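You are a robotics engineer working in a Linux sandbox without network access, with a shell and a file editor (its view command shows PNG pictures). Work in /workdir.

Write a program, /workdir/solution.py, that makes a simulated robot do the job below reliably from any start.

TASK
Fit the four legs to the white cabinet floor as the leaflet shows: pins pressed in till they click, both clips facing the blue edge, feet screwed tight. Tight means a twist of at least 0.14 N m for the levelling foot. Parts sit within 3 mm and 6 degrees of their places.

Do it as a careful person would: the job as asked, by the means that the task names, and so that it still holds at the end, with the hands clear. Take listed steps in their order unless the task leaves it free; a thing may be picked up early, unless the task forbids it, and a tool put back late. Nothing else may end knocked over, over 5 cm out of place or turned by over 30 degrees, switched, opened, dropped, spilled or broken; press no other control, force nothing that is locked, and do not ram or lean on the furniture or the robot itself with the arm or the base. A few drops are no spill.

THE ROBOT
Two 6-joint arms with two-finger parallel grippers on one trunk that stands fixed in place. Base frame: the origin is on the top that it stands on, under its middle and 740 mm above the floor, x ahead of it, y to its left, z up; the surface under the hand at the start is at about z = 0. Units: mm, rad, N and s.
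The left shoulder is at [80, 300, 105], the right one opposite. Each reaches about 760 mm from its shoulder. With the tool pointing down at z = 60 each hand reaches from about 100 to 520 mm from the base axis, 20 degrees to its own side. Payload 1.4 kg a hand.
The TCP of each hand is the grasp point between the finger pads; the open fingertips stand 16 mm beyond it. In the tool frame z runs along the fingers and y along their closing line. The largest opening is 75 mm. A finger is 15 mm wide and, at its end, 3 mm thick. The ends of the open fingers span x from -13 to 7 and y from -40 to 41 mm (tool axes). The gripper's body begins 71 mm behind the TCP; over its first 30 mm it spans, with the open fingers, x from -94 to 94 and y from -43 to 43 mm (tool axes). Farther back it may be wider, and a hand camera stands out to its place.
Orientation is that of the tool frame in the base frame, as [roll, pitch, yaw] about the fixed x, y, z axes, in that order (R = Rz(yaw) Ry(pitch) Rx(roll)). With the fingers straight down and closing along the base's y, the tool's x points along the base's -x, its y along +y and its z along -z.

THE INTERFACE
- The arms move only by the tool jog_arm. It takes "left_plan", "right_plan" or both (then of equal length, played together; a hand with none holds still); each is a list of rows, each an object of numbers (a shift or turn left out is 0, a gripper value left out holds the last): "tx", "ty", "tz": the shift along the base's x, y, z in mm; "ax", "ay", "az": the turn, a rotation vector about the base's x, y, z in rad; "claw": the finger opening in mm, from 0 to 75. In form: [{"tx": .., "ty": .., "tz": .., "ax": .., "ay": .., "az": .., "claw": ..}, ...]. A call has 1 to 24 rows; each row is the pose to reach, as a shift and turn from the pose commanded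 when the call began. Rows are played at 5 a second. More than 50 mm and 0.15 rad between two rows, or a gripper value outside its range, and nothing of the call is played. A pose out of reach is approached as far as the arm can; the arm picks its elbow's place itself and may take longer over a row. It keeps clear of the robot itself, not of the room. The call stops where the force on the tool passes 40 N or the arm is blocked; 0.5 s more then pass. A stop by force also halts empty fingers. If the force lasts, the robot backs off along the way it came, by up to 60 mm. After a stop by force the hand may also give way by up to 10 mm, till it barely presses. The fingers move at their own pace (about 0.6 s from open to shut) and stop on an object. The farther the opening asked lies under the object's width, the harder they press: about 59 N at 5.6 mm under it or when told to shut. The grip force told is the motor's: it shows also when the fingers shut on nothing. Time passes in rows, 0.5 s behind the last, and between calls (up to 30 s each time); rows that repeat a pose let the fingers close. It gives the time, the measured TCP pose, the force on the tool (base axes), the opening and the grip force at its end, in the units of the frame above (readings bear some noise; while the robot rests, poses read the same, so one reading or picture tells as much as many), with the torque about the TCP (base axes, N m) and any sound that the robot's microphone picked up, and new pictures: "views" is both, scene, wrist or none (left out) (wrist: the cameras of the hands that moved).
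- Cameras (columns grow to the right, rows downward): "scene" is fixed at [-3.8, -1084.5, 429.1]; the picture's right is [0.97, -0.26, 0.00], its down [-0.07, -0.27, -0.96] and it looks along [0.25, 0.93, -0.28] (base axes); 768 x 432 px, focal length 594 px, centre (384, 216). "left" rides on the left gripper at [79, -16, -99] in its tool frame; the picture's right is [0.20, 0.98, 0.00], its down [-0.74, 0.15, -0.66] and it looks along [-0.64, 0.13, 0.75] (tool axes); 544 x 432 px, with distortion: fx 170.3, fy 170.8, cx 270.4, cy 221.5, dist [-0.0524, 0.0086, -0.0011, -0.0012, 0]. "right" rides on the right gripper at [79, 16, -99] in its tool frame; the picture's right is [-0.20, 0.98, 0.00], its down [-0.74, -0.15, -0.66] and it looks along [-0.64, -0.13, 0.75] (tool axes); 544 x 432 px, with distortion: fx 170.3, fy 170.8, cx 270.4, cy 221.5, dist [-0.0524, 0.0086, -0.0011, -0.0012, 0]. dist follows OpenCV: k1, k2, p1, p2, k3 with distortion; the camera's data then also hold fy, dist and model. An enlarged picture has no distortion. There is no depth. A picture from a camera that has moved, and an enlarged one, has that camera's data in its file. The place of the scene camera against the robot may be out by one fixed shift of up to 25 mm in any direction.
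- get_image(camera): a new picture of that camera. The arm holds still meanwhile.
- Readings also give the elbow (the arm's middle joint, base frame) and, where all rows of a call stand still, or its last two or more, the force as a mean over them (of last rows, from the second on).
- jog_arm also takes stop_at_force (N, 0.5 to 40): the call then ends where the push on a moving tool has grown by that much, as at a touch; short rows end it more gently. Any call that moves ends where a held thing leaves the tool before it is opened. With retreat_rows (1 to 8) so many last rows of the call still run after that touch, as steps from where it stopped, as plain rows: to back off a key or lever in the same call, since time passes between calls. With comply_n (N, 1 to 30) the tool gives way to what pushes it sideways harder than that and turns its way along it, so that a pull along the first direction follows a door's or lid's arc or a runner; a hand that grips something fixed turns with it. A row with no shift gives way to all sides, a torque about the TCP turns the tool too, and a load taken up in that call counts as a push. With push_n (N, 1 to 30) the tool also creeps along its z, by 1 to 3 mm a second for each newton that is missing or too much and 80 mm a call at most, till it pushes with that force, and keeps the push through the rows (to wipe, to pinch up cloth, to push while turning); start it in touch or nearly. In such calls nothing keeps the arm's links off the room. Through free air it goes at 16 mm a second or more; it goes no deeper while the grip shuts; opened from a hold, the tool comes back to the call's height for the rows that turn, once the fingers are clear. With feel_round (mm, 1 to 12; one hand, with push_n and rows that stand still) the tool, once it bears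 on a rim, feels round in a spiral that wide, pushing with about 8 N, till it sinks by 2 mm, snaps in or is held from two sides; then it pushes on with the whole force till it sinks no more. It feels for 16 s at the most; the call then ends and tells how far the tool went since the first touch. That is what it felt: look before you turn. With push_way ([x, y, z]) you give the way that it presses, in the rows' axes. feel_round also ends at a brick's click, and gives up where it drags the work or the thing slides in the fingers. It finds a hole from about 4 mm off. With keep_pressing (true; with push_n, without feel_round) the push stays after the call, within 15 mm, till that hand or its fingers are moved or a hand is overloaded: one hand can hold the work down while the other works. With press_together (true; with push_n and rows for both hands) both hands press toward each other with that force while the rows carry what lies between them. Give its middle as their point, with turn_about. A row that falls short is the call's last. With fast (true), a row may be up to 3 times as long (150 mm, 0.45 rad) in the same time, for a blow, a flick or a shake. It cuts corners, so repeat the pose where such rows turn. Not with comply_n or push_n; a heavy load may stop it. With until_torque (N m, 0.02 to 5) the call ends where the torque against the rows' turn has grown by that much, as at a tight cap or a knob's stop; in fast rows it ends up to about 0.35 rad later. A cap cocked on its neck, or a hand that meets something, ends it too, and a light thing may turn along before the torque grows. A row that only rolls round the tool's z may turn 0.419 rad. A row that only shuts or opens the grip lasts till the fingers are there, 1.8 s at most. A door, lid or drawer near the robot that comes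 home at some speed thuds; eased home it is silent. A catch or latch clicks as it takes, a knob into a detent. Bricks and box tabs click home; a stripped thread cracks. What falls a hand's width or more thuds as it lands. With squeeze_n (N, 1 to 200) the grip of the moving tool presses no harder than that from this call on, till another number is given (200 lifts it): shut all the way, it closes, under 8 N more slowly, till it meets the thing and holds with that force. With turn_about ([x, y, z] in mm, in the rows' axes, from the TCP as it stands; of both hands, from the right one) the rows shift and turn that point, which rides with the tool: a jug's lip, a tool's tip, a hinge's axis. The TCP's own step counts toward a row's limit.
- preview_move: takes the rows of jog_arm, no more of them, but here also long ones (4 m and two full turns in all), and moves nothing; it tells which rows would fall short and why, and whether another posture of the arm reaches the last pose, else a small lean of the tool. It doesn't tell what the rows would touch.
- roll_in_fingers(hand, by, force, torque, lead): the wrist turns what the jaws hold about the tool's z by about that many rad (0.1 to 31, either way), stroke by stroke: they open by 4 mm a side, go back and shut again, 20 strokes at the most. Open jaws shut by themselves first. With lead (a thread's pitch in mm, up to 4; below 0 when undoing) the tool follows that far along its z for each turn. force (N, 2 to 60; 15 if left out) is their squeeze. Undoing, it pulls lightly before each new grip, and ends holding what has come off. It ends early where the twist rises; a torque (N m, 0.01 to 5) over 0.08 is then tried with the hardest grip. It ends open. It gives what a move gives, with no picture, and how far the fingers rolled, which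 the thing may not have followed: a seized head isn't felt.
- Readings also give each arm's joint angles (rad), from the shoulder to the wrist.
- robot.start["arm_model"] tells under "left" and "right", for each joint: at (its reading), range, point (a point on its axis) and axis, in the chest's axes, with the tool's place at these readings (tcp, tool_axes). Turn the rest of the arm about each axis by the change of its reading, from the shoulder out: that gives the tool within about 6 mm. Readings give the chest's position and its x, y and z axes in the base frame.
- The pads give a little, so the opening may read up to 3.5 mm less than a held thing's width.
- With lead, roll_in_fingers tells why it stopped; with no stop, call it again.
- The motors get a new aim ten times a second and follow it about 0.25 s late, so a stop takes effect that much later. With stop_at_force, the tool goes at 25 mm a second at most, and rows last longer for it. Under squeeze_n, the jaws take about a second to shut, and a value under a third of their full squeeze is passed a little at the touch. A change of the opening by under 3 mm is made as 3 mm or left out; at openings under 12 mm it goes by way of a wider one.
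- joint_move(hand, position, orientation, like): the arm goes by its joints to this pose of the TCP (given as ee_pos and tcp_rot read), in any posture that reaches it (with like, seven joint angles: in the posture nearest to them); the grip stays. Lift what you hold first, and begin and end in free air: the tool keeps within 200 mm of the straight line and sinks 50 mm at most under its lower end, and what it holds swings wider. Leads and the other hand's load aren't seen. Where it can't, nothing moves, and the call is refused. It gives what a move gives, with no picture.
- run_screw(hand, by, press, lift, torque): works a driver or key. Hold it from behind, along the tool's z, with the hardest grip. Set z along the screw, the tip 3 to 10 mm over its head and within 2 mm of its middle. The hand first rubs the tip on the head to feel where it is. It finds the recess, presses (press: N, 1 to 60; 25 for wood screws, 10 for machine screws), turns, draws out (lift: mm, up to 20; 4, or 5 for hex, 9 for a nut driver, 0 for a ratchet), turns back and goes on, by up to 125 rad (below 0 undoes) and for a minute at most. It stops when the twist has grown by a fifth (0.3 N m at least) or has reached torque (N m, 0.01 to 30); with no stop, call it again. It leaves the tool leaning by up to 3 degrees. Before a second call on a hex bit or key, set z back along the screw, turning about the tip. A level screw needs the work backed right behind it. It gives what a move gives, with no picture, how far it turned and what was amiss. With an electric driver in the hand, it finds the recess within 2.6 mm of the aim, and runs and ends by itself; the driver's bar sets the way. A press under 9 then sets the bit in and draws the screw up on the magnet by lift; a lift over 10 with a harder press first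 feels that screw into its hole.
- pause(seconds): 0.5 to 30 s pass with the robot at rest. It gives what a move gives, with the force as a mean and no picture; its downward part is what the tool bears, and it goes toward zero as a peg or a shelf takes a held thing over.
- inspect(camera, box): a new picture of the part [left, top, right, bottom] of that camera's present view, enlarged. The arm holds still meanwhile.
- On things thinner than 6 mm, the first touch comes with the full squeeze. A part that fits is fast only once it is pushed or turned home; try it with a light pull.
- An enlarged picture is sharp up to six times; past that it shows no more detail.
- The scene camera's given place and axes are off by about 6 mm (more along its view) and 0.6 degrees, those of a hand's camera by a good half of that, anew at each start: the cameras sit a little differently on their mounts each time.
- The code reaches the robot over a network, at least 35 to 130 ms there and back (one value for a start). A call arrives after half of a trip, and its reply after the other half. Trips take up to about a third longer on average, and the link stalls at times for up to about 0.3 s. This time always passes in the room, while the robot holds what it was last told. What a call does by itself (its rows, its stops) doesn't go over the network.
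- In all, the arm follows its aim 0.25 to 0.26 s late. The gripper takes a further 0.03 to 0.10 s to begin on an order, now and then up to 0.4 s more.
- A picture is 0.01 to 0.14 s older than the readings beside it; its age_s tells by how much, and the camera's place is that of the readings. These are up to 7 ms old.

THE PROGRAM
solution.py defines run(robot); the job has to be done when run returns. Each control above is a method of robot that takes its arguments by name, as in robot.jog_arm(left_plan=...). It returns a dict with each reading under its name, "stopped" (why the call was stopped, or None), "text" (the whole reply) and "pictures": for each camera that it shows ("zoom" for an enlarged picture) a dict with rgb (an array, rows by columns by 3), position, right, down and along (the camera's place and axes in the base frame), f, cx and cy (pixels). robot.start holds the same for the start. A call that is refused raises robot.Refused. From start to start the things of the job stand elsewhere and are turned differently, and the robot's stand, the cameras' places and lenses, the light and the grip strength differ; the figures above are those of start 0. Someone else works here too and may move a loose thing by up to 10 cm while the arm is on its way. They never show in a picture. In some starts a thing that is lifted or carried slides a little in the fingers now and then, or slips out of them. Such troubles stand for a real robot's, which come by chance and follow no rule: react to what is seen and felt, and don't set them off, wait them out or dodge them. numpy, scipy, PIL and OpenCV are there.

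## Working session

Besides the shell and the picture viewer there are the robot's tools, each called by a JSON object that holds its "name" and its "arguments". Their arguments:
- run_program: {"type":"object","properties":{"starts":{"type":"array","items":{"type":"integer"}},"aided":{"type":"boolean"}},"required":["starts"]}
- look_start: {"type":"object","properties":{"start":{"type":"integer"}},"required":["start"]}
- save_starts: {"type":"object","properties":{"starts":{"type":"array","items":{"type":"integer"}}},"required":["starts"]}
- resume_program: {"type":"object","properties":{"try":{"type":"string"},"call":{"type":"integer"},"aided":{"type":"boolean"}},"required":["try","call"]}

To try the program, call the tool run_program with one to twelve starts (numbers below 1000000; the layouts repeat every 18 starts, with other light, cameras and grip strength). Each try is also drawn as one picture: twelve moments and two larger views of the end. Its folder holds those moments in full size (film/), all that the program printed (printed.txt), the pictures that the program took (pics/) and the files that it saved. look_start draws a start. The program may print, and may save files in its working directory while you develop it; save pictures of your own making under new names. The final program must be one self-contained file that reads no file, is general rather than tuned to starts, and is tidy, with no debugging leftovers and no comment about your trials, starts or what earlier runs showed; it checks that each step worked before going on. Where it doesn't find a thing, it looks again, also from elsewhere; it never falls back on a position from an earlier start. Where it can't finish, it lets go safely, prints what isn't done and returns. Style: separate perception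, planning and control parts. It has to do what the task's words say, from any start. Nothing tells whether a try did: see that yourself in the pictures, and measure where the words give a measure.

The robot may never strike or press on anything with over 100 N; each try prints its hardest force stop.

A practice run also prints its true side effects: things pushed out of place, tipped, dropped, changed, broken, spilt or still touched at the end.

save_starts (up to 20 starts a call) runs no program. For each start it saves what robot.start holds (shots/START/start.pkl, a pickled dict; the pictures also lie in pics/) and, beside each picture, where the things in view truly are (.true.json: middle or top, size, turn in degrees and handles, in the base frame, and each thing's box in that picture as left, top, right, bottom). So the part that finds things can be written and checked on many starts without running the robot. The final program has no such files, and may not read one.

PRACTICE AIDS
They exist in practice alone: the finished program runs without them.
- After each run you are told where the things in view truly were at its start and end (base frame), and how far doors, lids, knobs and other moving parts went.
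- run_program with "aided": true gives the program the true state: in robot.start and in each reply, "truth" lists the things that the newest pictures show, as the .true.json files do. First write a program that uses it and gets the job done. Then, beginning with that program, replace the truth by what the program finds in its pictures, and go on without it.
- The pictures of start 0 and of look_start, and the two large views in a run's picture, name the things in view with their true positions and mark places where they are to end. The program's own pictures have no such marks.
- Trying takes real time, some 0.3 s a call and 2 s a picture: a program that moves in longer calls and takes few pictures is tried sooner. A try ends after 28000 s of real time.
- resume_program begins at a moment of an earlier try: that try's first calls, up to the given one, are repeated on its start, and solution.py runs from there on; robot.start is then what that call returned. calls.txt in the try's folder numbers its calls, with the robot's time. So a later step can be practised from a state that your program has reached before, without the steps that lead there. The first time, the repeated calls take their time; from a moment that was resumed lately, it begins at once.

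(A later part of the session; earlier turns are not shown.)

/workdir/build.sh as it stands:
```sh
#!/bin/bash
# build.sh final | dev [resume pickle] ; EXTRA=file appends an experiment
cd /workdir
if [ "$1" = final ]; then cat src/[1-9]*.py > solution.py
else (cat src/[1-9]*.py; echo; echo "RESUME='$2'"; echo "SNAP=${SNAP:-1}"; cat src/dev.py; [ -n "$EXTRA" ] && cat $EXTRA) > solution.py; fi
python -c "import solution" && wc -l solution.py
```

```bash
cd /workdir; cat src/50_planning.py
```

```text
# ======================================================================================
# Planning
# ======================================================================================

YAWS = np.radians(np.arange(0, 360, 10))
LEANS = np.radians([0, 10, 20, 30, 38])
OPENING = 18.0  # of the fingers beyond a part's width
HOVER = 13.0  # of a held part over the leg while both are looked at
CLIP_LEAD = np.radians(4)  # by which a clip is set ahead, as turning the foot drags it round a little
CLIP_TOLERANCE = np.radians(3)
WIDEST = 75.0  # opening of the fingers
STRADDLE = 85.0  # from the hand at a clip up to where it is clear of the foot
BACK_OFF = 35.0  # of the open hand along the tool, before and after a grip
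LIFT = 22.0  # of a part as it is taken up
LOW_LEANS = np.radians([-38, 47])  # as far as the hand can lean with its fingertips at the table
DETOUR = 30.0  # the cost of setting a part down to take it anew


def backed(hand, far):
    return shifted(hand, -far * hand[..., :3, 2])


def polar_pose(kinematics, azimuth, radius, height, lean, yaw=0.0):
    place = np.r_[kinematics.base + radius * np.array([np.cos(azimuth), np.sin(azimuth)]), height]
    return pose(hand_axes(azimuth + yaw, lean), place)


def lookout(kinematics, azimuth):
    """The joints of a folded arm that looks out over the table, well above all that stands on it."""
    return kinematics.solve(polar_pose(kinematics, azimuth, 190, 200, np.radians(20)))[0]


def parked(kinematics):
    return lookout(kinematics, np.radians(40) * kinematics.sign)


def cheapest_way(graph):
    """The nodes that lead from node 0 to node 1, or None."""
    before, way = dijkstra(graph, directed=False, indices=1, return_predecessors=True)[1], [0]
    while way[-1] != 1:
        if before[way[-1]] < 0:
            return None
        way.append(before[way[-1]])
    return way


class Space:
    """The room that one hand has, with its opening and what it holds, among the things of the scene."""

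    REACHES = np.array([330, 330, 280, 190, 190, 100])  # mm per rad, by which each joint moves the hand

    def __init__(self, scene, kinematics, other, gap, held=None, but=None, but_leg=None):
        self.scene, self.kinematics, self.held = scene, kinematics, held
        self.cloud = hand_cloud(gap, kinematics.sign)
        if held is not None:
            points = carry(held.frame, np.vstack([held.kind.shape.corners, np.zeros(3)]))
            self.cloud = np.vstack([self.cloud, np.c_[points, np.zeros(len(points))]])
        posts = [post for part in scene.parts(but_leg) if part is not but for post in part.posts]
        posts += [(*place[:2], RACK_RADIUS, RACK_TOP) for place in scene.racks]
        posts += [(*base + (0, side), 45, 15) for base in scene.bases for side in (-70, 0, 70)]
        posts += [(*np.mean(scene.bases, 0) * [0.1, 1], 60, 600), (*other.base, 70, 600)]
        posts += [(*other.true_pose(parked(other))[:2, 3], 105, 600)]
        self.posts = np.array(posts, np.float32)

    def distance(self, points):
        """From points to the nearest thing; all things count as solid down to the table."""
        scene, z = self.scene, points[..., 2]
        if scene.ground is None:
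            out = z - scene.TALLEST
        else:
            depth = scene.ground.at(scene.ground.depth, points)
            out = np.minimum(z, np.maximum(-depth, z - np.clip(1.5 * depth, scene.TALLEST, 140)))
        if scene.board is not None:
            local = np.abs(carry(inverse(scene.board), points))
            out = np.minimum(out, np.maximum(local[..., :2].max(-1) - BOARD_HALF - 1, z - BOARD_TOP))
        if scene.leaflet is not None:
            local = carry(inverse(scene.leaflet), points)
            before = local @ unit(np.cross(LEAFLET.SLOPE, [0, 1, 0]))
            out = np.minimum(out, np.max([before, np.abs(local[..., 1]) - LEAFLET.HALF, z - LEAFLET.SLOPE[2]], 0))
        x, y, z = np.moveaxis(points, -1, 0).astype(np.float32)
        for px, py, radius, top in self.posts:
            if x.min() - 90 < px + radius and px - radius < x.max() + 90 and y.min() - 90 < py + radius \
                    and py - radius < y.max() + 90:
                out = np.minimum(out, np.maximum(np.hypot(x - px, y - py) - radius, z - top))
        return out

    def clearance(self, q):
        """The least gap to things and to the robot's own body, for each row of joint readings."""
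        links = self.kinematics.true_links(q)
        joints, hand = self.kinematics.joint_lines(links)[0], links[:, 5] @ self.kinematics.tool
        forearm = np.stack([joints[:, 3], (joints[:, 2] + joints[:, 3]) / 2], 1)
        camera = carry(hand, np.array([[70, -18 * self.kinematics.sign, -129]]))
        bulk = carry(hand, np.vstack([lattice(0, (-35, 35), 10), lattice(-60, (-45, 45), -60),
                                      lattice(0, (-45, 45), -70), [-44, 0, -150]]))
        foot, shoulder, elbow = joints[:, None, 0] * [1, 1, 0], joints[:, None, 1], joints[:, None, 2]
        gaps = [self.distance(carry(hand, self.cloud[:, :3])) - self.cloud[:, 3], self.distance(forearm) - 45,
                gap_to_segment(camera, shoulder, elbow) - 69, gap_to_segment(camera, foot, foot + 40 * UP) - 108,
                gap_to_segment(bulk, shoulder, elbow) - 54, gap_to_segment(bulk, foot, foot + 40 * UP) - 79,
                gap_to_segment(bulk, foot + (0, -75, 14), foot + (0, 75, 14)) - 58]
        return np.hstack(gaps).min(1)

    def cost(self, stages, wanted, least, push=0.0):
        """For each column of poses to be taken in turn: how awkward it is (infinite if it can't be), and its joints.

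        In the first of the poses the hand has to push down with the given force.
        """
        q, room = self.kinematics.solve(np.array(stages))
        room[0] = np.minimum(room[0], self.kinematics.room(q[0] + self.kinematics.strain(q[0], push, PAD)))
        room = np.where(np.ptp(q, axis=0).max(-1) < 1, room.min(0), -1)
        out, able = np.full(len(room), np.inf), room > 0
        if able.any():
            clear = np.min([self.clearance(stage[able]) for stage in q], 0)
            out[able] = np.where(clear < least, np.inf, 6 * np.maximum(0, 1 - clear / wanted) ** 2
                                 + np.maximum(0, 1 - room[able] / 0.15) ** 2 + 0.05 * np.abs(q[0, able, 5]))
        for hand in self.scene.shunned:
            out += 3 * np.exp(-np.min([length(difference(stage, hand)) for stage in stages], 0) / 60)
        return out, q

    def travel(self, a, b):
        """Roughly how far the hand goes between joint readings."""
        return length((a - b) * self.REACHES)

    def _shortfall(self, q, ends, at_ends, margin):
        """By how much each row lacks a margin of room; near the ends of a way, no more is asked than they have."""
        allowed = at_ends - 1.5 + 0.25 * np.maximum(0, self.travel(q[:, None], ends) - 50)
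        return np.minimum(margin, allowed.min(1)) - self.clearance(q)

    def _between(self, a, b):
        return np.linspace(a, b, int(self.travel(a, b) / 8) + 2)

    def route(self, start, goal):
        """Joint readings to pass from start to goal, with as much room as can be had; None if there is no way."""
        nodes = np.vstack([start, goal, self._raised(start), self._raised(goal), self._aloft(start, goal)])
        ends, span = (nodes[:2], self.clearance(nodes[:2])), self.travel(nodes[:, None], nodes) + 25

        @functools.cache
        def blocked(a, b, margin):
            return self._shortfall(self._between(nodes[a], nodes[b]), *ends, margin).max() > 0

        for margin in (20, 12, 6):
            usable = self._shortfall(nodes, *ends, margin) <= 0
            graph = span * np.outer(usable, usable)
            for _ in range(250):
                way = cheapest_way(graph)
                if way is None:
                    break
                step = next(((a, b) for a, b in zip(way, way[1:]) if blocked(a, b, margin)), None)
                if step is None:
                    return nodes[way]
                graph[step] = graph[step[::-1]] = 0
        return None

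    def low_route(self, start, goal):
        """A route that keeps the held part close above what is under it, so that it can't fall far; or None."""
        ends = np.array([start, goal])
        places, nodes = self._carrying(ends)
        clear = in_batches(self.clearance, nodes, 400)
        usable = (clear > 10) | (np.arange(len(nodes)) < 2)
        places, nodes, clear = places[usable], nodes[usable], clear[usable]
        price = 1 + (places - self.scene.on_surface(places))[:, 2] / 16 + 8 * np.maximum(0, 1 - clear / 18) ** 2
        a, b = cKDTree(places).query_pairs(30, output_type="ndarray").T
        span = self.travel(nodes[a], nodes[b])
        a, b, span = a[span < 110], b[span < 110], span[span < 110]
        for _ in range(15):
            chosen = cheapest_way(coo_matrix((span * (price[a] + price[b]), (a, b)), shape=(len(nodes),) * 2))
            if chosen is None:
                break
            way = nodes[chosen]
            for _ in range(2):
                way[1:-1] = (way[:-2] + 2 * way[1:-1] + way[2:]) / 4
            fine = np.vstack([self._between(*step) for step in zip(way, way[1:])])
            tight = fine[self._shortfall(fine, ends, clear[:2], 9) > 0]
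            if not len(tight):
                return way
            price[np.take(chosen, self.travel(tight[:, None], way).argmin(1))] *= 2
        return None

    def _carrying(self, ends):
        """The held part's places and the joints, at both ends and on a grid over which the hand turns between them."""
        base, hands = self.kinematics.base, self.kinematics.true_pose(ends)
        places = (hands @ self.held.frame)[:, :3, 3]
        low, high = places.min(0) - 110, places.max(0) + (110, 110, 25)
        grid = lattice(np.arange(low[0], high[0], 16), np.arange(low[1], high[1], 16), np.arange(18, high[2], 18))
        grid = grid[self.distance(grid) > 12]
        far = length(grid[:, None, :2] - places[:, :2]) + 1e-6
        share = far[:, 0] / far.sum(1)
        yaws = np.array([yaw_of(hand @ pose(TOOL_DOWN)) for hand in hands])
        twists = wrapped(yaws - bearing(places[:, :2] - base))
        first, last = turn(np.outer(-yaws, UP)) @ hands[:, :3, :3]
        axes = (turn(np.outer(bearing(grid[:, :2] - base) + np.interp(share, (0, 1), twists), UP))
                @ turn(np.outer(share, turn_vector(last @ first.T))) @ first)
        q, room = self.kinematics.solve(pose(axes, grid - axes @ self.held.place))
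        return np.vstack([places, grid[room > 0]]), np.vstack([ends, q[room > 0]])

    def _raised(self, q):
        hand = self.kinematics.true_pose(q)
        poses = [backed(hand, far) for far in (25, 50, 90, 130)]
        for rise, lean in itertools.product((25, 50, 80, 115), (0, 0.3)):
            poses.append(shifted(hand, UP * rise) @ pose(turn([0, -lean, 0])))
        joints, room = self.kinematics.solve(np.array(poses))
        return joints[(room > 0) & (np.abs(joints - q).max(1) < 1.2)]

    def _aloft(self, start, goal):
        poses = []
        for q, aside in [((start + goal) / 2, 0), *itertools.product((start, goal), (0, -0.45, 0.45))]:
            azimuth = q[0] * self.kinematics.axes[0, 2]
            twist = wrapped(yaw_of(self.kinematics.true_pose(q) @ pose(TOOL_DOWN)) - azimuth)
            poses += [polar_pose(self.kinematics, azimuth + aside, radius, height, 0.4, share * twist)
                      for radius, height in ((220, 200), (330, 170)) for share in (0, 0.5, 1)]
        joints, room = self.kinematics.solve(np.array(poses))
        return joints[room > 0]

    def rows(self, way, pace):
        """A route cut into rows, which are shorter where things are near; the hand lingers at the bends."""
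        fine = np.vstack([self._between(a, b) for a, b in zip(way, way[1:])])
        runs = np.diff(fine, axis=0) * self.REACHES
        steps = length(runs) / np.clip(1.2 * self.clearance(fine[1:]), 10, pace)
        bends = np.flatnonzero(length(runs[1:-1]) < 1e-9) + 1
        steps[bends] = length(unit(runs[bends + 1]) - unit(runs[bends - 1]))
        spent = np.r_[0, np.cumsum(steps + 1e-9)]
        marks = np.linspace(0, spent[-1], int(np.ceil(spent[-1])) + 1)[1:]
        return np.stack([np.interp(marks, spent, joint) for joint in fine.T], 1)


def viewpoint(space, point, height, near, yaws=YAWS[::2]):
    """The joints, near the given ones, that point the tool at a place from the given height."""
    grid = lattice(yaws, LEANS, (height, height + 25))
    far = (grid[:, 2] - point[2]) / np.cos(grid[:, 1])
    hands = backed(pose(hand_axes(grid[:, 0], grid[:, 1]), point), far[:, None])
    cost, q = space.cost([hands], 30, 10)
    cost += 2 * grid[:, 1] + (grid[:, 2] - height) / 50 + space.travel(q[0], near) / 200
    return q[0, cost.argmin()] if np.isfinite(cost.min()) else None


def calibration_poses(space):
    """Joints for looking at the floor in varied postures."""
    kinematics = space.kinematics
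    for x, y, z, yaw, lean in ((-30, 40, 140, 0, 10), (-40, 30, 120, 70, 0), (-40, 30, 120, -70, 0), (0, 0, 130, 0, 25),
                               (-60, 100, 125, 0, -5)):
        place = space.scene.board[:3, 3] + (x, y * kinematics.sign, z)
        azimuth = bearing(place[:2] - kinematics.base)
        cost, q = space.cost([pose(hand_axes(azimuth + np.radians(yaw), np.radians(lean) + LEANS), place)], 30, 12)
        if np.isfinite(cost).any():
            yield q[0, np.isfinite(cost).argmax()]


def search_places(scene, first):
    """Places from which to look for parts: the given one, if any, and others about the floor."""
    places = list(scene.board[:3, 3] + lattice((-30, 90, -150), (230, -230, 0), 0))
    return places if first is None else [first] + sorted(places, key=lambda place: length(place - first))


def tip_depth(lean):
    """How far the fingertips reach below the middle of the pads."""
    return 8 * abs(np.cos(lean)) + 7 * abs(np.sin(lean))


@dataclass(frozen=True)
class Grasp:
    """A way to hold a kind of part, leaning from its axis. A clip's plate is turned by twist from the camera's side."""
    kind: Kind
    lean: float
    twist: float = 0.0
    opening: float = OPENING
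    fallen: bool = False
    shallow: float = 0.0  # how far short of the part's axis the pads stay

    @property
    def awkwardness(self):
        return 3 * max(self.lean, -2 * self.lean) + 0.5 * abs(np.sin(self.twist)) + (OPENING - self.opening) / 3

    @property
    def width(self):
        on_plate = abs(np.sin(self.twist)) > 0.9
        return self.kind.width + (CLIP_FACE - CLIP.width / 2) * on_plate

    @property
    def widest(self):
        """The most that may come between the fingers."""
        return max(self.width, 2 * self.kind.shape.radius * self.fallen)

    @property
    def gap(self):
        return self.widest + self.opening

    @property
    def hold(self):
        """The height on the part at which the pads take it; from below, that is its widest place."""
        if abs(self.lean) > 1.75:
            return np.mean(max(self.kind.shape.solids)[1:])
        return max(self.kind.hold, tip_depth(self.lean) + 3.5)

    @property
    def grip(self):
        """The part's pose in the tool frame."""
        axes, middle = hand_axes(self.twist, self.lean), [(self.kind.width - self.width) / 2, 0, self.hold]
        return inverse(backed(pose(axes, middle - axes @ PAD), self.shallow))


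def grasps(part, openings=(OPENING, 9)):
    kind, tilt, leans = part.kind, part.tilt, np.r_[LEANS, np.radians([-6, -14, 46])]
    if not tilt:
        twists = np.radians((0, -20, 20, 90, 180, 270) if kind is CLIP else (0,))
        return [Grasp(kind, *way) for way in itertools.product(leans, twists, openings)]
    out = []
    for slant, side, opening in itertools.product(np.radians([-38, -30, -15, 0, 15, 30, 40, 47]), (1, -1), openings):
        grasp = Grasp(kind, wrapped(slant + side * tilt), 0.0, opening, True)
        height = (kind.resting(tilt) @ [0, 0, grasp.hold, 1])[2]
        out.append(replace(grasp, shallow=max(0, tip_depth(slant) + 2 - height) / np.cos(slant)))
    return out


def lean_of(grip):
    """The lean of the hand that has a held part upright."""
    return np.arctan2(-grip[0, 2], -grip[2, 2])


def hand_poses(kind, grip, frame):
    """The hand's poses that have a held part at a frame: any turn about its axis will do for round parts."""
    return frame @ upright(np.zeros(3), np.zeros(1) if kind is CLIP else YAWS) @ inverse(grip)


def plan_pick(space, grasp, frame):
    """The least awkward pose of the hand at a loose part, as (cost, pose)."""
    hands = hand_poses(grasp.kind, grasp.grip, frame)
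    stages = [hands, backed(hands, BACK_OFF / 2), backed(hands, BACK_OFF), shifted(hands, LIFT * UP)]
    cost = space.cost(stages, 14, 1.5 if grasp.fallen else 2.5)[0] + 10 * np.abs(hands[:, 2, 1])
    return cost.min(), hands[cost.argmin()]


def plan_set_down(space, held, near):
    """The hand's pose that leaves a held part on a free place, as upright as can be; None if there is none.

    A part that can't be stood up is laid so that the hand can take it from the side of its top next.
    """
    scene, kind, middle = space.scene, held.kind, space.scene.board[:3, 3]
    places = scene.on_surface(middle + lattice(np.arange(-240, 241, 30), np.arange(-360, 361, 30), 0))
    rims = scene.on_surface((places[:, None] + ring(45, 0, 8)).reshape(-1, 3))[:, 2].reshape(-1, 8)
    places = places[(space.distance(places + 45 * UP) > 44) & (np.ptp(rims, axis=1) == 0)]
    radius = length(places[:, :2] - space.kinematics.base)
    remote = (length(places - near) + length(places - middle) + 3 * np.abs(radius - 320)) / 300
    leans = np.unique(np.clip(np.r_[lean_of(held.frame), np.radians(np.arange(-40, 50, 6))], *LOW_LEANS))
    grid = lattice(YAWS[::2], leans)
    loads = pose(hand_axes(grid[:, 0], grid[:, 1])) @ held.frame
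    loads[:, :3, 3] = -loads[:, :3, 2] * kind.shape.height / 2
    loads[:, 2, 3] -= carry(loads, kind.shape.corners)[..., 2].min(1)
    tilts = tilt_of(loads)
    unsteady = np.abs(tilts[:, None] - np.abs(np.radians(kind.tilts + (0,) * (kind is not PIN)))).min(1)
    tops = unit(loads[:, :3, 2] * [1, 1, 0])
    axes = hand_axes(bearing(-tops), LOW_LEANS[1])
    anew = pose(axes, tops * (kind.hold - kind.shape.height / 2) + 16 * UP - axes @ PAD)
    options = [(np.inf, None)]
    for index in np.argsort(remote)[:14]:
        hands = shifted(loads, places[index]) @ inverse(held.frame)
        cost = space.cost([hands, backed(hands, BACK_OFF), shifted(hands, LIFT * UP)], 14, 1.5)[0]
        afterward = space.cost([shifted(backed(anew, far), places[index]) for far in (0, BACK_OFF)], 14, 1.5)[0]
        cost += remote[index] + 15 * tilts + 8 * unsteady + 20 * (unsteady > 0.3)
        cost += (tilts > 0.3) * np.minimum(afterward, 15)
        options.append((cost.min(), hands[cost.argmin()]))
    return min(options, key=lambda option: option[0])[1]


def hover_pose(kind, grip, hand):
    """From the hand with the part home, the pose above it in which the camera sees the mouth past the part."""
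    hand = shifted(hand, UP * (kind.clear + HOVER - (hand @ grip)[..., 2, 3].mean()))
    eye = carry(hand, np.array([[79.0, 0, -99]]))[..., 0, :] - (hand @ grip)[..., :3, 3]
    rise = kind.clear + HOVER - (kind.host.seat + kind.host.shape.height if kind.host else BOARD_TOP)
    aside, above = length(eye[..., :2]), eye[..., 2] + rise
    solids = [(CLIP_FACE, 0, 0)] if kind is CLIP else kind.shape.solids
    shadow = np.min([(aside * (low + rise) - radius * above) / np.maximum(above - low - rise, 1)
                     for radius, low, _ in solids], 0)
    return shifted(hand, -unit(eye * [1, 1, 0]) * np.maximum(0, 11 - shadow)[..., None])


def plan_fit(space, kind, grip, hole):
    """The least awkward pose of the hand with the part home on a leg, as (cost, pose)."""
    hands = hand_poses(kind, grip, space.scene.on_leg(hole, THREAD_START if kind is FOOT else kind.seat))
    if kind is not PIN and not -0.33 < lean_of(grip) < 0.87:
        return np.inf, hands[0]
    hover = hover_pose(kind, grip, hands)
    above = pose(hands[:, :3, :3], np.c_[hands[:, :2, 3], hover[:, 2, 3] + 6])
    cost = space.cost([hands, above, hover, backed(hands, BACK_OFF)], 14, 3, 30 if kind is PIN else 8)[0]
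    return cost.min(), hands[cost.argmin()]


def plan_fetch(scene, spaces, kind, hole):
    """Which part to take for a leg and how, so that the other parts suit the other legs: (arm, part, grasp) or None.

    spaces: for each arm, a function that gives its Space; the first arm is preferred.
    """
    holes, parts = scene.open_holes(kind), [part for part in scene.loose if part.kind is kind]

    @functools.cache
    def fitting(arm, grasp, leg):
        direct = plan_fit(spaces[arm](grasp.gap, but_leg=leg), kind, grasp.grip, leg)[0] + grasp.awkwardness
        return min(direct, DETOUR + 10 * abs(grasp.lean))

    costs, ways = np.zeros((len(holes), len(parts))), {}
    for column, part in enumerate(parts):
        picks = [(plan_pick(spaces[arm](grasp.gap, but=part), grasp, part.frame)[0] + 0.3 * rank, arm, grasp)
                 for rank, arm in enumerate(spaces) for grasp in grasps(part)]
        for row, leg in enumerate(holes):
            options = [(cost + fitting(arm, grasp, leg), arm, grasp) for cost, arm, grasp in picks if np.isfinite(cost)]
            if options:
                cost, arm, grasp = min(options, key=lambda option: option[0])
                cost += length(part.place - scene.on_leg(leg, 0)[:3, 3]) / 400
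                costs[row, column] = cost - 1000 * (1 + (leg == hole))
                ways[row, column] = arm, part, grasp
    return next((ways.get(pair) for pair in zip(*linear_sum_assignment(costs)) if holes[pair[0]] == hole), None)


def plan_strokes(space, hole):
    """How to turn a foot: (cost, grip, first yaw, angle of a clockwise stroke)."""
    best = (np.inf, None, 0.0, 0.0)
    step, place = YAWS[1], space.scene.on_leg(hole, FOOT.seat)
    for grasp in grasps(Part(FOOT, place), [OPENING]):
        hands = hand_poses(FOOT, grasp.grip, upright(place[:3, 3]))
        cost, q = space.cost([hands, shifted(hands, UP * 11), backed(shifted(hands, UP * 10), 25)], 10, 6, 33)
        joined = np.isfinite(cost) & np.isfinite(np.roll(cost, 1)) & (np.abs(q[0] - np.roll(q[0], 1, 0)).max(1) < 0.5)
        for first in range(len(YAWS)):
            count = np.argmin(np.r_[joined[first - np.arange(18)], False])
            if count >= 4:
                total = 12 / count + 1.3 * grasp.awkwardness + cost[first - np.arange(count + 1)].mean()
                best = min(best, (total, grasp.grip, YAWS[first], count * step), key=lambda plan: plan[0])
    return best


def plan_press(space, point):
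    """The least awkward pose of the hand with its fingertips on a point, as (cost, pose)."""
    grid = lattice(YAWS, LEANS)
    hands = backed(pose(hand_axes(grid[:, 0], grid[:, 1]), point), FINGERTIPS[2])
    cost = space.cost([hands, backed(hands, BACK_OFF)], 14, 3, 37)[0] + 6 * grid[:, 1]
    return cost.min(), hands[cost.argmin()]


def plan_drag(space, leg, begin, end):
    """How to turn a clip between two yaws with the inner face of one open finger on its plate.

    Returns (cost, the hand's pose in the frame of the leg turned with the clip).
    """
    grid = lattice((-np.pi / 2, np.pi / 2), LEANS)
    axes = hand_axes(grid[:, 0], grid[:, 1])
    holds = pose(axes, [WIDEST / 2 - CLIP_FACE, 0, CLIP.seat + 9] - axes @ PAD)
    hands = [upright(leg[:3, 3], yaw) @ holds for yaw in (begin, end)]
    cost = space.cost(hands + [shifted(hand, UP * STRADDLE) for hand in hands], 14, 3)[0] + 4 * grid[:, 1]
    return cost.min(), holds[cost.argmin()]
```

```bash
cd /workdir; cat src/60_control.py; cat src/dev.py
```

```text
# ======================================================================================
# Control
# ======================================================================================

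class Setback(Exception):
    """A step did not work."""


class Slip(Setback):
    """The held part has left the fingers."""


class Impasse(Exception):
    """The job can't go on."""


class Arm:
    """One arm with its camera. Its joints give like springs, so their aim is kept apart from their reading."""

    PLAY = np.radians([0.15, 0.33, 0.3, 0.3, 0.28, 0.2])  # by which friction holds each joint short of its aim
    MOST_LAG = np.radians(9.3)  # of the shoulder behind its aim, before the robot takes the arm for blocked
    ROW_KEYS = ("tx", "ty", "tz", "ax", "ay", "az")

    def __init__(self, robot, side):
        self.robot, self.side = robot, side
        self.kinematics = Kinematics(robot.start, side)
        self.wide_picture = robot.start["pictures"][side]
        self._read(robot.start)
        self.aim, self.lead, self.push = self.q, np.zeros(6), 0.0
        self.held, self.shut, self.stopped, self.sounds = None, False, False, ""

    @property
    def hand(self):
        return self.kinematics.true_pose(self.q)

    @property
    def load(self):
        """The held part's pose on the table."""
        return self.hand @ self.held.frame

    @property
    def strongest_push(self):
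        return self.MOST_LAG / abs(self.kinematics.strain(self.q, 1.0, PAD)[1])

    def _read(self, reply):
        axes = Rotation.from_euler("xyz", reply[f"{self.side}_tcp_rot"]).as_matrix()
        rough = np.array(reply[f"{self.side}_joint angles"])[Kinematics.JOINTS]
        self.q = self.kinematics.toward(rough, pose(axes, reply[f"{self.side}_ee_pos"]))[0]
        self.gap = reply[f"{self.side}_finger_gap"]

    def _view(self, picture):
        view = View(picture, self.kinematics, self.q)
        return view.without([(view.hand, hand_hulls(self.gap))], 0.6)

    def look(self):
        view = self._view(self.robot.get_image(camera=self.side)["pictures"][self.side])
        view.colours = colour_classes(view.image)
        return view

    def zoom(self, points):
        """An enlarged view that takes in the points."""
        wide = View(self.wide_picture, self.kinematics, self.q)
        pixels = wide.project(points)
        half = np.clip((np.ptp(pixels, axis=0) / [2.5, 2]).max() + 2, 36, 200) * np.array([1.25, 1])
        middle = np.clip((pixels.min(0) + pixels.max(0)) / 2, half, wide.size - half)
        box = np.round(np.r_[middle - half, middle + half]).astype(int).tolist()
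        return self._view(self.robot.inspect(camera=self.side, box=box)["pictures"]["zoom"])

    def _jog(self, aims, claw=None, **options):
        """Play aims for the joints. Returns why the robot stopped, if it did."""
        aims = np.vstack([self.aim, aims])
        poses = self.kinematics.read_pose(aims)
        longest = np.array([45, 0.14 * LEVER]) * (3 if options.get("fast") else 1)
        counts = (length(difference(poses[1:], poses[:-1]).reshape(-1, 2, 3)) / longest).max(1) + 1
        aims = np.vstack([np.linspace(a, b, int(count) + 1)[1:] for a, b, count in zip(aims, aims[1:], counts)])
        for batch in np.array_split(aims, 1 + (len(aims) - 1) // 24):
            steps = difference(self.kinematics.read_pose(batch), self.kinematics.read_pose(self.aim))
            rows = [dict(zip(self.ROW_KEYS, step.tolist())) for step in steps / np.repeat([1, LEVER], 3)]
            if claw is not None:
                rows[0]["claw"], self.shut = float(np.clip(claw, 0, WIDEST)), claw == 0
            reply = self.robot.jog_arm(**{f"{self.side}_plan": rows}, **options)
            self._read(reply)
            self.aim = batch[-1]
            self.sounds += str(reply.get("heard") or "")
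            halted = reply["stopped"] or next((key for key in reply if "out of reach" in key), None)
            if halted:
                self.stopped = True
                self.take_bearings()
            if self.held and self.gap < self.held.kind.width - 8:
                name, self.held = self.held.kind.name, None
                raise Slip(f"a {name} slipped out of the fingers")
            if halted:
                return halted
        return None

    def take_bearings(self):
        """After a stop, and with nothing pressing on the hand, its aim is where it stands."""
        self.aim, self.lead, self.push = self.q, np.zeros(6), 0.0

    def follow(self, rows, push=0.0, **options):
        """Pass through rows of joint readings, while the downward push of the tool changes to the given one."""
        point = self.held.place if self.held else PAD
        pushes, aims = np.linspace(self.push, push, len(rows) + 1)[1:], []
        for before, q, force in zip(np.vstack([self.q, rows]), rows, pushes):
            self.lead = np.clip(self.lead + 10 * (q - before), -self.PLAY, self.PLAY)
            aims.append(q + self.lead + self.kinematics.strain(q, force, point))
        self.push = push
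        return self._jog(aims + aims[-1:], **options)

    def through(self, hands, push=0.0, **options):
        q, room = self.kinematics.solve(np.array(hands))
        if room.min() < -0.02:
            raise Setback("a pose is out of reach")
        return self.follow(q, push, **options)

    def line(self, hand, push=0.0, step=10.0, **options):
        start = self.hand
        change = difference(hand, start)
        count = int(max(length(change) / step, abs(push - self.push) / 8)) + 1
        return self.through([nudged(start, change * (i + 1) / count) for i in range(count)], push, **options)

    def expect_free(self, halted, hand):
        """Check that a move through free air arrived, and let go of any drift in the reckoning of the aim."""
        if halted or length(difference(hand, self.hand)) > 12:
            self.take_bearings()
            raise Setback(f"the {self.side} hand met something ({halted or 'it fell short'})")
        self.aim = (self.aim + self.q + self.lead) / 2

    def travel(self, rows, claw=None):
        self.expect_free(self.follow(rows, claw=claw), self.kinematics.true_pose(rows[-1]))

    def move(self, hand, **options):
        """Go straight through free air. After a stop it takes a move to show where the joints' aim lies."""
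        if self.stopped:
            self.stopped = bool(self.line(hand, **options))
            self.take_bearings()
        self.expect_free(self.line(hand, **options), hand)

    def settle(self, hand, point, tolerance):
        """Correct the hand's pose till a point of the tool is level with its place to within the tolerance."""
        for _ in range(4):
            miss = carry(self.hand, point[None])[0] - carry(hand, point[None])[0]
            if length(miss * [1, 1, 0.5]) < tolerance and length(difference(hand, self.hand)[3:]) < 3:
                break
            self.move(hand)

    def set_fingers(self, gap):
        self._jog([self.aim], claw=gap)

    def relax(self):
        """Stop pushing and stay."""
        if self.push:
            self.line(self.hand)


# ---------------------------------------------------------------- development add-on
import pickle, time, os, traceback, functools
np.set_printoptions(precision=1, suppress=True, linewidth=200, legacy='1.25')
class D: out=None; depth=0; n=0; calls=0; truth=[]; moves=[]; job=None; t=0; views=[]; T0=time.time(); tag=''
NM={'socket':'leg socket','pin':'locking pin','tube':'leg tube','clip':'toe kick clip','foot':'levelling foot'}
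def keep(f,x):
    with open(f,'ab') as g: pickle.dump(x,g)
def say(*a): print(' '*D.depth+' '.join(map(str,a)),file=D.out,flush=True)
def brief(x):
    if isinstance(x,Kind): return x.name
    if isinstance(x,Part): return f'{x.kind.name}@{x.place}'
    if isinstance(x,Arm): return x.side
    if isinstance(x,Grasp): return f'lean{np.degrees(x.lean):.0f}q{np.degrees(x.twist):.0f}'
    if isinstance(x,View): return 'view'
    if isinstance(x,(tuple,list)): return '('+' '.join(brief(y) for y in x[:5])+')'
    if isinstance(x,np.ndarray) and x.shape==(4,4): return f'{x[:3,3]}y{np.degrees(yaw_of(x if x[2,2]>0 else x@pose(TOOL_DOWN))):.0f}'
    if isinstance(x,np.ndarray) and x.size>6: return 'arr'
    return f'{x:.2f}' if isinstance(x,float) else str(x)
def trace(cls,names):
    for name in names:
        def wrap(f,name=name):
            @functools.wraps(f)
            def g(self,*a,**k):
                say(f'{name} {" ".join(map(brief,a))} [c{D.calls} t{D.t:.0f} r{time.time()-D.T0:.0f}]');D.depth+=1
                try:
                    r=f(self,*a,**k)
                    if r is not None and not isinstance(r,View): say('->',brief(r))
                    return r
                except (Setback,Impasse) as e:
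                    if not hasattr(e,'told'): e.told=1;say('SETBACK',e)
                    raise
                finally: D.depth-=1
            return g
        if hasattr(cls,name): setattr(cls,name,wrap(getattr(cls,name)))
class Spy:
    def __init__(s,robot): s._r=robot;s.start=robot.start;s.Refused=robot.Refused
    def __getattr__(s,name):
        def call(**k):
            r=getattr(s._r,name)(**k);D.calls+=1;D.t=r.get('time_s',D.t);D.last=r
            if name=='jog_arm':
                side='left' if 'left_plan' in k else 'right'
                keep('jogs.pkl',dict(c=D.calls,side=side,rows=k[side+'_plan'],opt={a:b for a,b in k.items() if 'plan' not in a},stop=r['stopped'],pos=r[side+'_ee_pos'],rot=r[side+'_tcp_rot'],q=r[side+'_joint angles'],F=r[side+'_contact_force'],T=r[side+'_wrist_torque'],gap=r[side+'_finger_gap'],t=D.t))
                if r['stopped'] and 'torque' not in r['stopped']: say('STOPPED',r['stopped'])
                if r.get('heard'): say('HEARD',r['heard'])
            if r.get('truth') and r.get('pictures'): D.truth=r['truth']
            if 'left_ee_pos' in r: D.reply=r
            return r
        return call
def overlay(view,items,label):
    im=(255*(view.image/255)**(1/1.6)).astype(np.uint8)[...,::-1].copy();im[view.hidden>0]=im[view.hidden>0]*[1,.8,.8]
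    for shape,frame,col in items:
        for u in view.outline(shape,frame)[1]: cv2.circle(im,tuple(int(round(v*16)) for v in u),12,col,-1,cv2.LINE_AA,4)
    cv2.putText(im,label,(3,18),0,.55,(0,255,255),2);cv2.imwrite(f'v{D.n:03d}.jpg',im,[1,85]);D.n+=1
def true_near(name,p):
    c=[x for x in D.truth if x['name']==NM.get(name,name)]
    if not c: return ''
    x=min(c,key=lambda x:length(np.array(x['centre'][:2])-p[:2]));return f"{name}:{x['centre'][:2]} z{x['foot_top_z']} t{x['tilt']} y{x['yaw']:.0f}".replace('.0','')
def to_true(p):
    b=[x for x in D.truth if x['name']=='cabinet floor']
    if not b or D.job.scene.board is None: return p
    B=upright([*b[0]['centre'][:2],0],np.radians(b[0]['yaw']+90));return carry(shifted(B,B[:3,0])@inverse(D.job.scene.board),p[None])[0]
_locate=locate
def locate(shape,view,priors,doubt,ways,step=.8):
    t=time.time();f=_locate(shape,view,priors,doubt,ways,step);name=next((k.name for k in KINDS if k.shape is shape),'pin' if shape is PIN_HEAD else 'clip' if shape is CLIP_RING else 'plate' if shape is CLIP_PLATE else 'hole')
    P=np.reshape(priors,(-1,4,4));prior=P[length(difference(P,f.frame)).argmin()]
    say(f'v{D.n:03d} {name} sup {f.support:.2f} n {f.count:.0f} at {f.frame[:3,3]} {'t%.0f/%.0f'%(np.degrees(tilt_of(f.frame)),np.degrees(bearing(f.frame[:3,2]))) if tilt_of(f.frame)>.1 else 'y%.0f'%np.degrees(yaw_of(f.frame)) if name in ('plate','clip') else ''} d {difference(f.frame,prior)/[1,1,1,3.49,3.49,3.49]} {time.time()-t:.1f}s',true_near(name,to_true(f.frame[:3,3])))
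    keep('views.pkl',dict(n=D.n,name=name,image=view.image.astype(np.uint8),hidden=np.packbits(view.hidden),cam=view.camera,hand=view.hand,focal=view.focal,centre=view.centre,prior=prior,priors=priors,step=step,doubt=doubt,ways=ways,frame=f.frame,support=f.support,truth=D.truth))
    overlay(view,[(shape,f.frame,(0,0,255))],f'{D.n} {name} {f.support:.2f} {f.count:.0f}');return f
_calibrate=calibrate
def calibrate(*a):
    r=_calibrate(*a);say('calibrate',len(a[1]),brief(r));return r
_look=Arm.look
def look(s):
    v=_look(s);sc=D.job.scene
    say(f'v{D.n:03d} wide',brief(s.hand));keep('views.pkl',dict(n=D.n,name='wide',image=v.image.astype(np.uint8),q=s.q,side=s.side,gap=s.gap,truth=D.truth))
    overlay(v,([(BOARD,sc.board,(0,0,255))] if sc.board is not None else [])+[(p.kind.shape,p.frame,(255,0,255)) for p in sc.parts() if v.ahead(p.place)],f'{D.n} wide');return v
Arm.look=look
_follow=Arm.follow
def follow(s,rows,push=0.0,**k):
    q0,lead0=s.q,s.lead;r=_follow(s,rows,push,**k);g=s.kinematics.true_pose(rows[-1]);F=np.array(D.reply[s.side+'_contact_force'])
    keep('moves.pkl',dict(side=s.side,q0=q0,rows=rows,q=s.q,aim=s.aim,lead=s.lead,lead0=lead0,push=push,F=F,T=D.reply[s.side+'_wrist_torque'],held=s.held and s.held.kind.name,stop=r))
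    say(f'~{len(rows)} {brief(s.hand)} miss {difference(s.hand,g)/[1,1,1,3.49,3.49,3.49]} push {push} F {F} Tz {D.reply[s.side+"_wrist_torque"][2]} gap {s.gap}',f'load z {s.load[2,3]:.1f}' if s.held else '',D.reply.get('heard') or '',r or '');return r
Arm.follow=follow
_fingers=Arm.set_fingers
def set_fingers(s,gap):
    _fingers(s,gap);say(f'fingers {gap:.0f} -> {s.gap} {D.reply[s.side+"_finger_force"]}N',D.reply.get('heard') or '',D.reply['stopped'] or '')
Arm.set_fingers=set_fingers
_proposals=Scene.proposals
def proposals(s,views,kind,centre):
    t=time.time();r=_proposals(s,views,kind,centre);say('proposals',kind.name,' '.join(f'{f[0]:.0f},{f[1]:.0f}' for f in r),f'{time.time()-t:.1f}s');return r
Scene.proposals=proposals
def snapshot(job):
    robots=[a.robot for a in job.arms]
    for a in job.arms: a.robot=None
    import sys,types
    class P(pickle.Pickler):
        def persistent_id(s,o):
            if isinstance(o,Kind): return 'kind:'+o.name
            if isinstance(o,type) and globals().get(o.__name__) is o and o.__module__==Job.__module__: return 'class:'+o.__name__
    views=job.views;job.views=[copy.copy(v) for v in views]
    for v in job.views: v.image=v.image[:1,:1]
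    with open(f'job{D.calls:04d}.pkl','wb') as f: P(f).dump(job)
    job.views=views
    for a,r in zip(job.arms,robots): a.robot=r
def restore(path,robot):
    class U(pickle.Unpickler):
        def persistent_load(s,i):
            a,b=i.split(':');return globals()[b] if a=='class' else next(k for k in KINDS if k.name==b)
    job=U(open(path,'rb')).load()
    for a in job.arms: a.robot=robot
    return job
_carry=Job.carry_out
def carry_out(s,*a):
    if SNAP and not s.arm.held: snapshot(s)
    if 'enough' in globals() and enough(s,*a): raise Impasse('enough')
    return _carry(s,*a)
Job.carry_out=carry_out
def odd():
    return ' '.join(f"{x['name'].split()[-1]}{x['centre']}t{x['tilt']}y{x['yaw']:.0f}".replace('.0','').replace(', ',',') for x in D.truth if x['name'] in NM.values())
_recover=Job.recover
def recover(s,e,*a,**k):
    if SNAP: 
        s.arm.look();say('TRUTH',odd())
    return _recover(s,e,*a,**k)
Job.recover=recover
trace(Job,[n for n in vars(Job) if callable(getattr(Job,n)) and n not in ('__init__','space','go','go_to','use','look','over','height','measure','work','fit','look_at_leg','see_held','click_home','handiest','lose','confirm')])
_low=Space.low_route
def low_route(s,a,b):
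    t=time.time();w=_low(s,a,b);say('low_route',None if w is None else (s.kinematics.true_pose(w)@s.held.frame)[::2,2,3].round().astype(int).tolist(),f'{time.time()-t:.1f}s');return w
Space.low_route=low_route
_init=Job.__init__
def init(s,robot):
    if RESUME:
        s.__dict__.update(restore(RESUME,robot).__dict__);Job.survey=lambda s:None;D.calls=int(RESUME[-8:-4])
    else: _init(s,robot)
    D.job=s
Job.__init__=init
_run=run
def run(robot):
    D.out=open('out.txt','w');say(os.getcwd(),time.ctime(),os.getpid());D.truth=robot.start.get('truth',[]);D.T0=time.time();D.calls=D.n=D.depth=0;D.moves=[];D.views=[]
    try: _run(Spy(robot))
    except Exception:
        say(traceback.format_exc());print(traceback.format_exc()[-600:])
    finally:
        import resource;say('END',D.calls,D.t,time.time()-D.T0,'cpu',time.process_time(),'MB',resource.getrusage(0).ru_maxrss//1024)
```

```bash
cd /workdir; ./build.sh dev; timeout 560 python mock.py 0 5 2>&1 | tail -20
```

```text
2383 solution.py
0: lacking [0, 0, 0, 0, 0] l0 l0 l0 l0 l10 r0 l0 r0 l0 l20 l0 l0 l15 r0 l20 [l sweep170 lean10] r20 [r sweep120 lean20] r20 [l sweep180 lean0] r10 [r sweep180 lean0] [r drag0] [r drag0] [l drag0] [l drag0] All four legs are fitted.
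calls 641 sim 1074 cpu 50
5: lacking [0, 0, 0, 0, 0] l0 l0 l0 l0 l10 r0 l0 r0 l0 l20 l0 l0 l15 r0 l20 [l sweep180 lean0] r20 [r sweep130 lean15] r20 [l sweep180 lean0] r10 [r sweep180 lean0] [r drag0] [r drag0] [l drag0] [l drag0] All four legs are fitted.
calls 633 sim 1068 cpu 65
```

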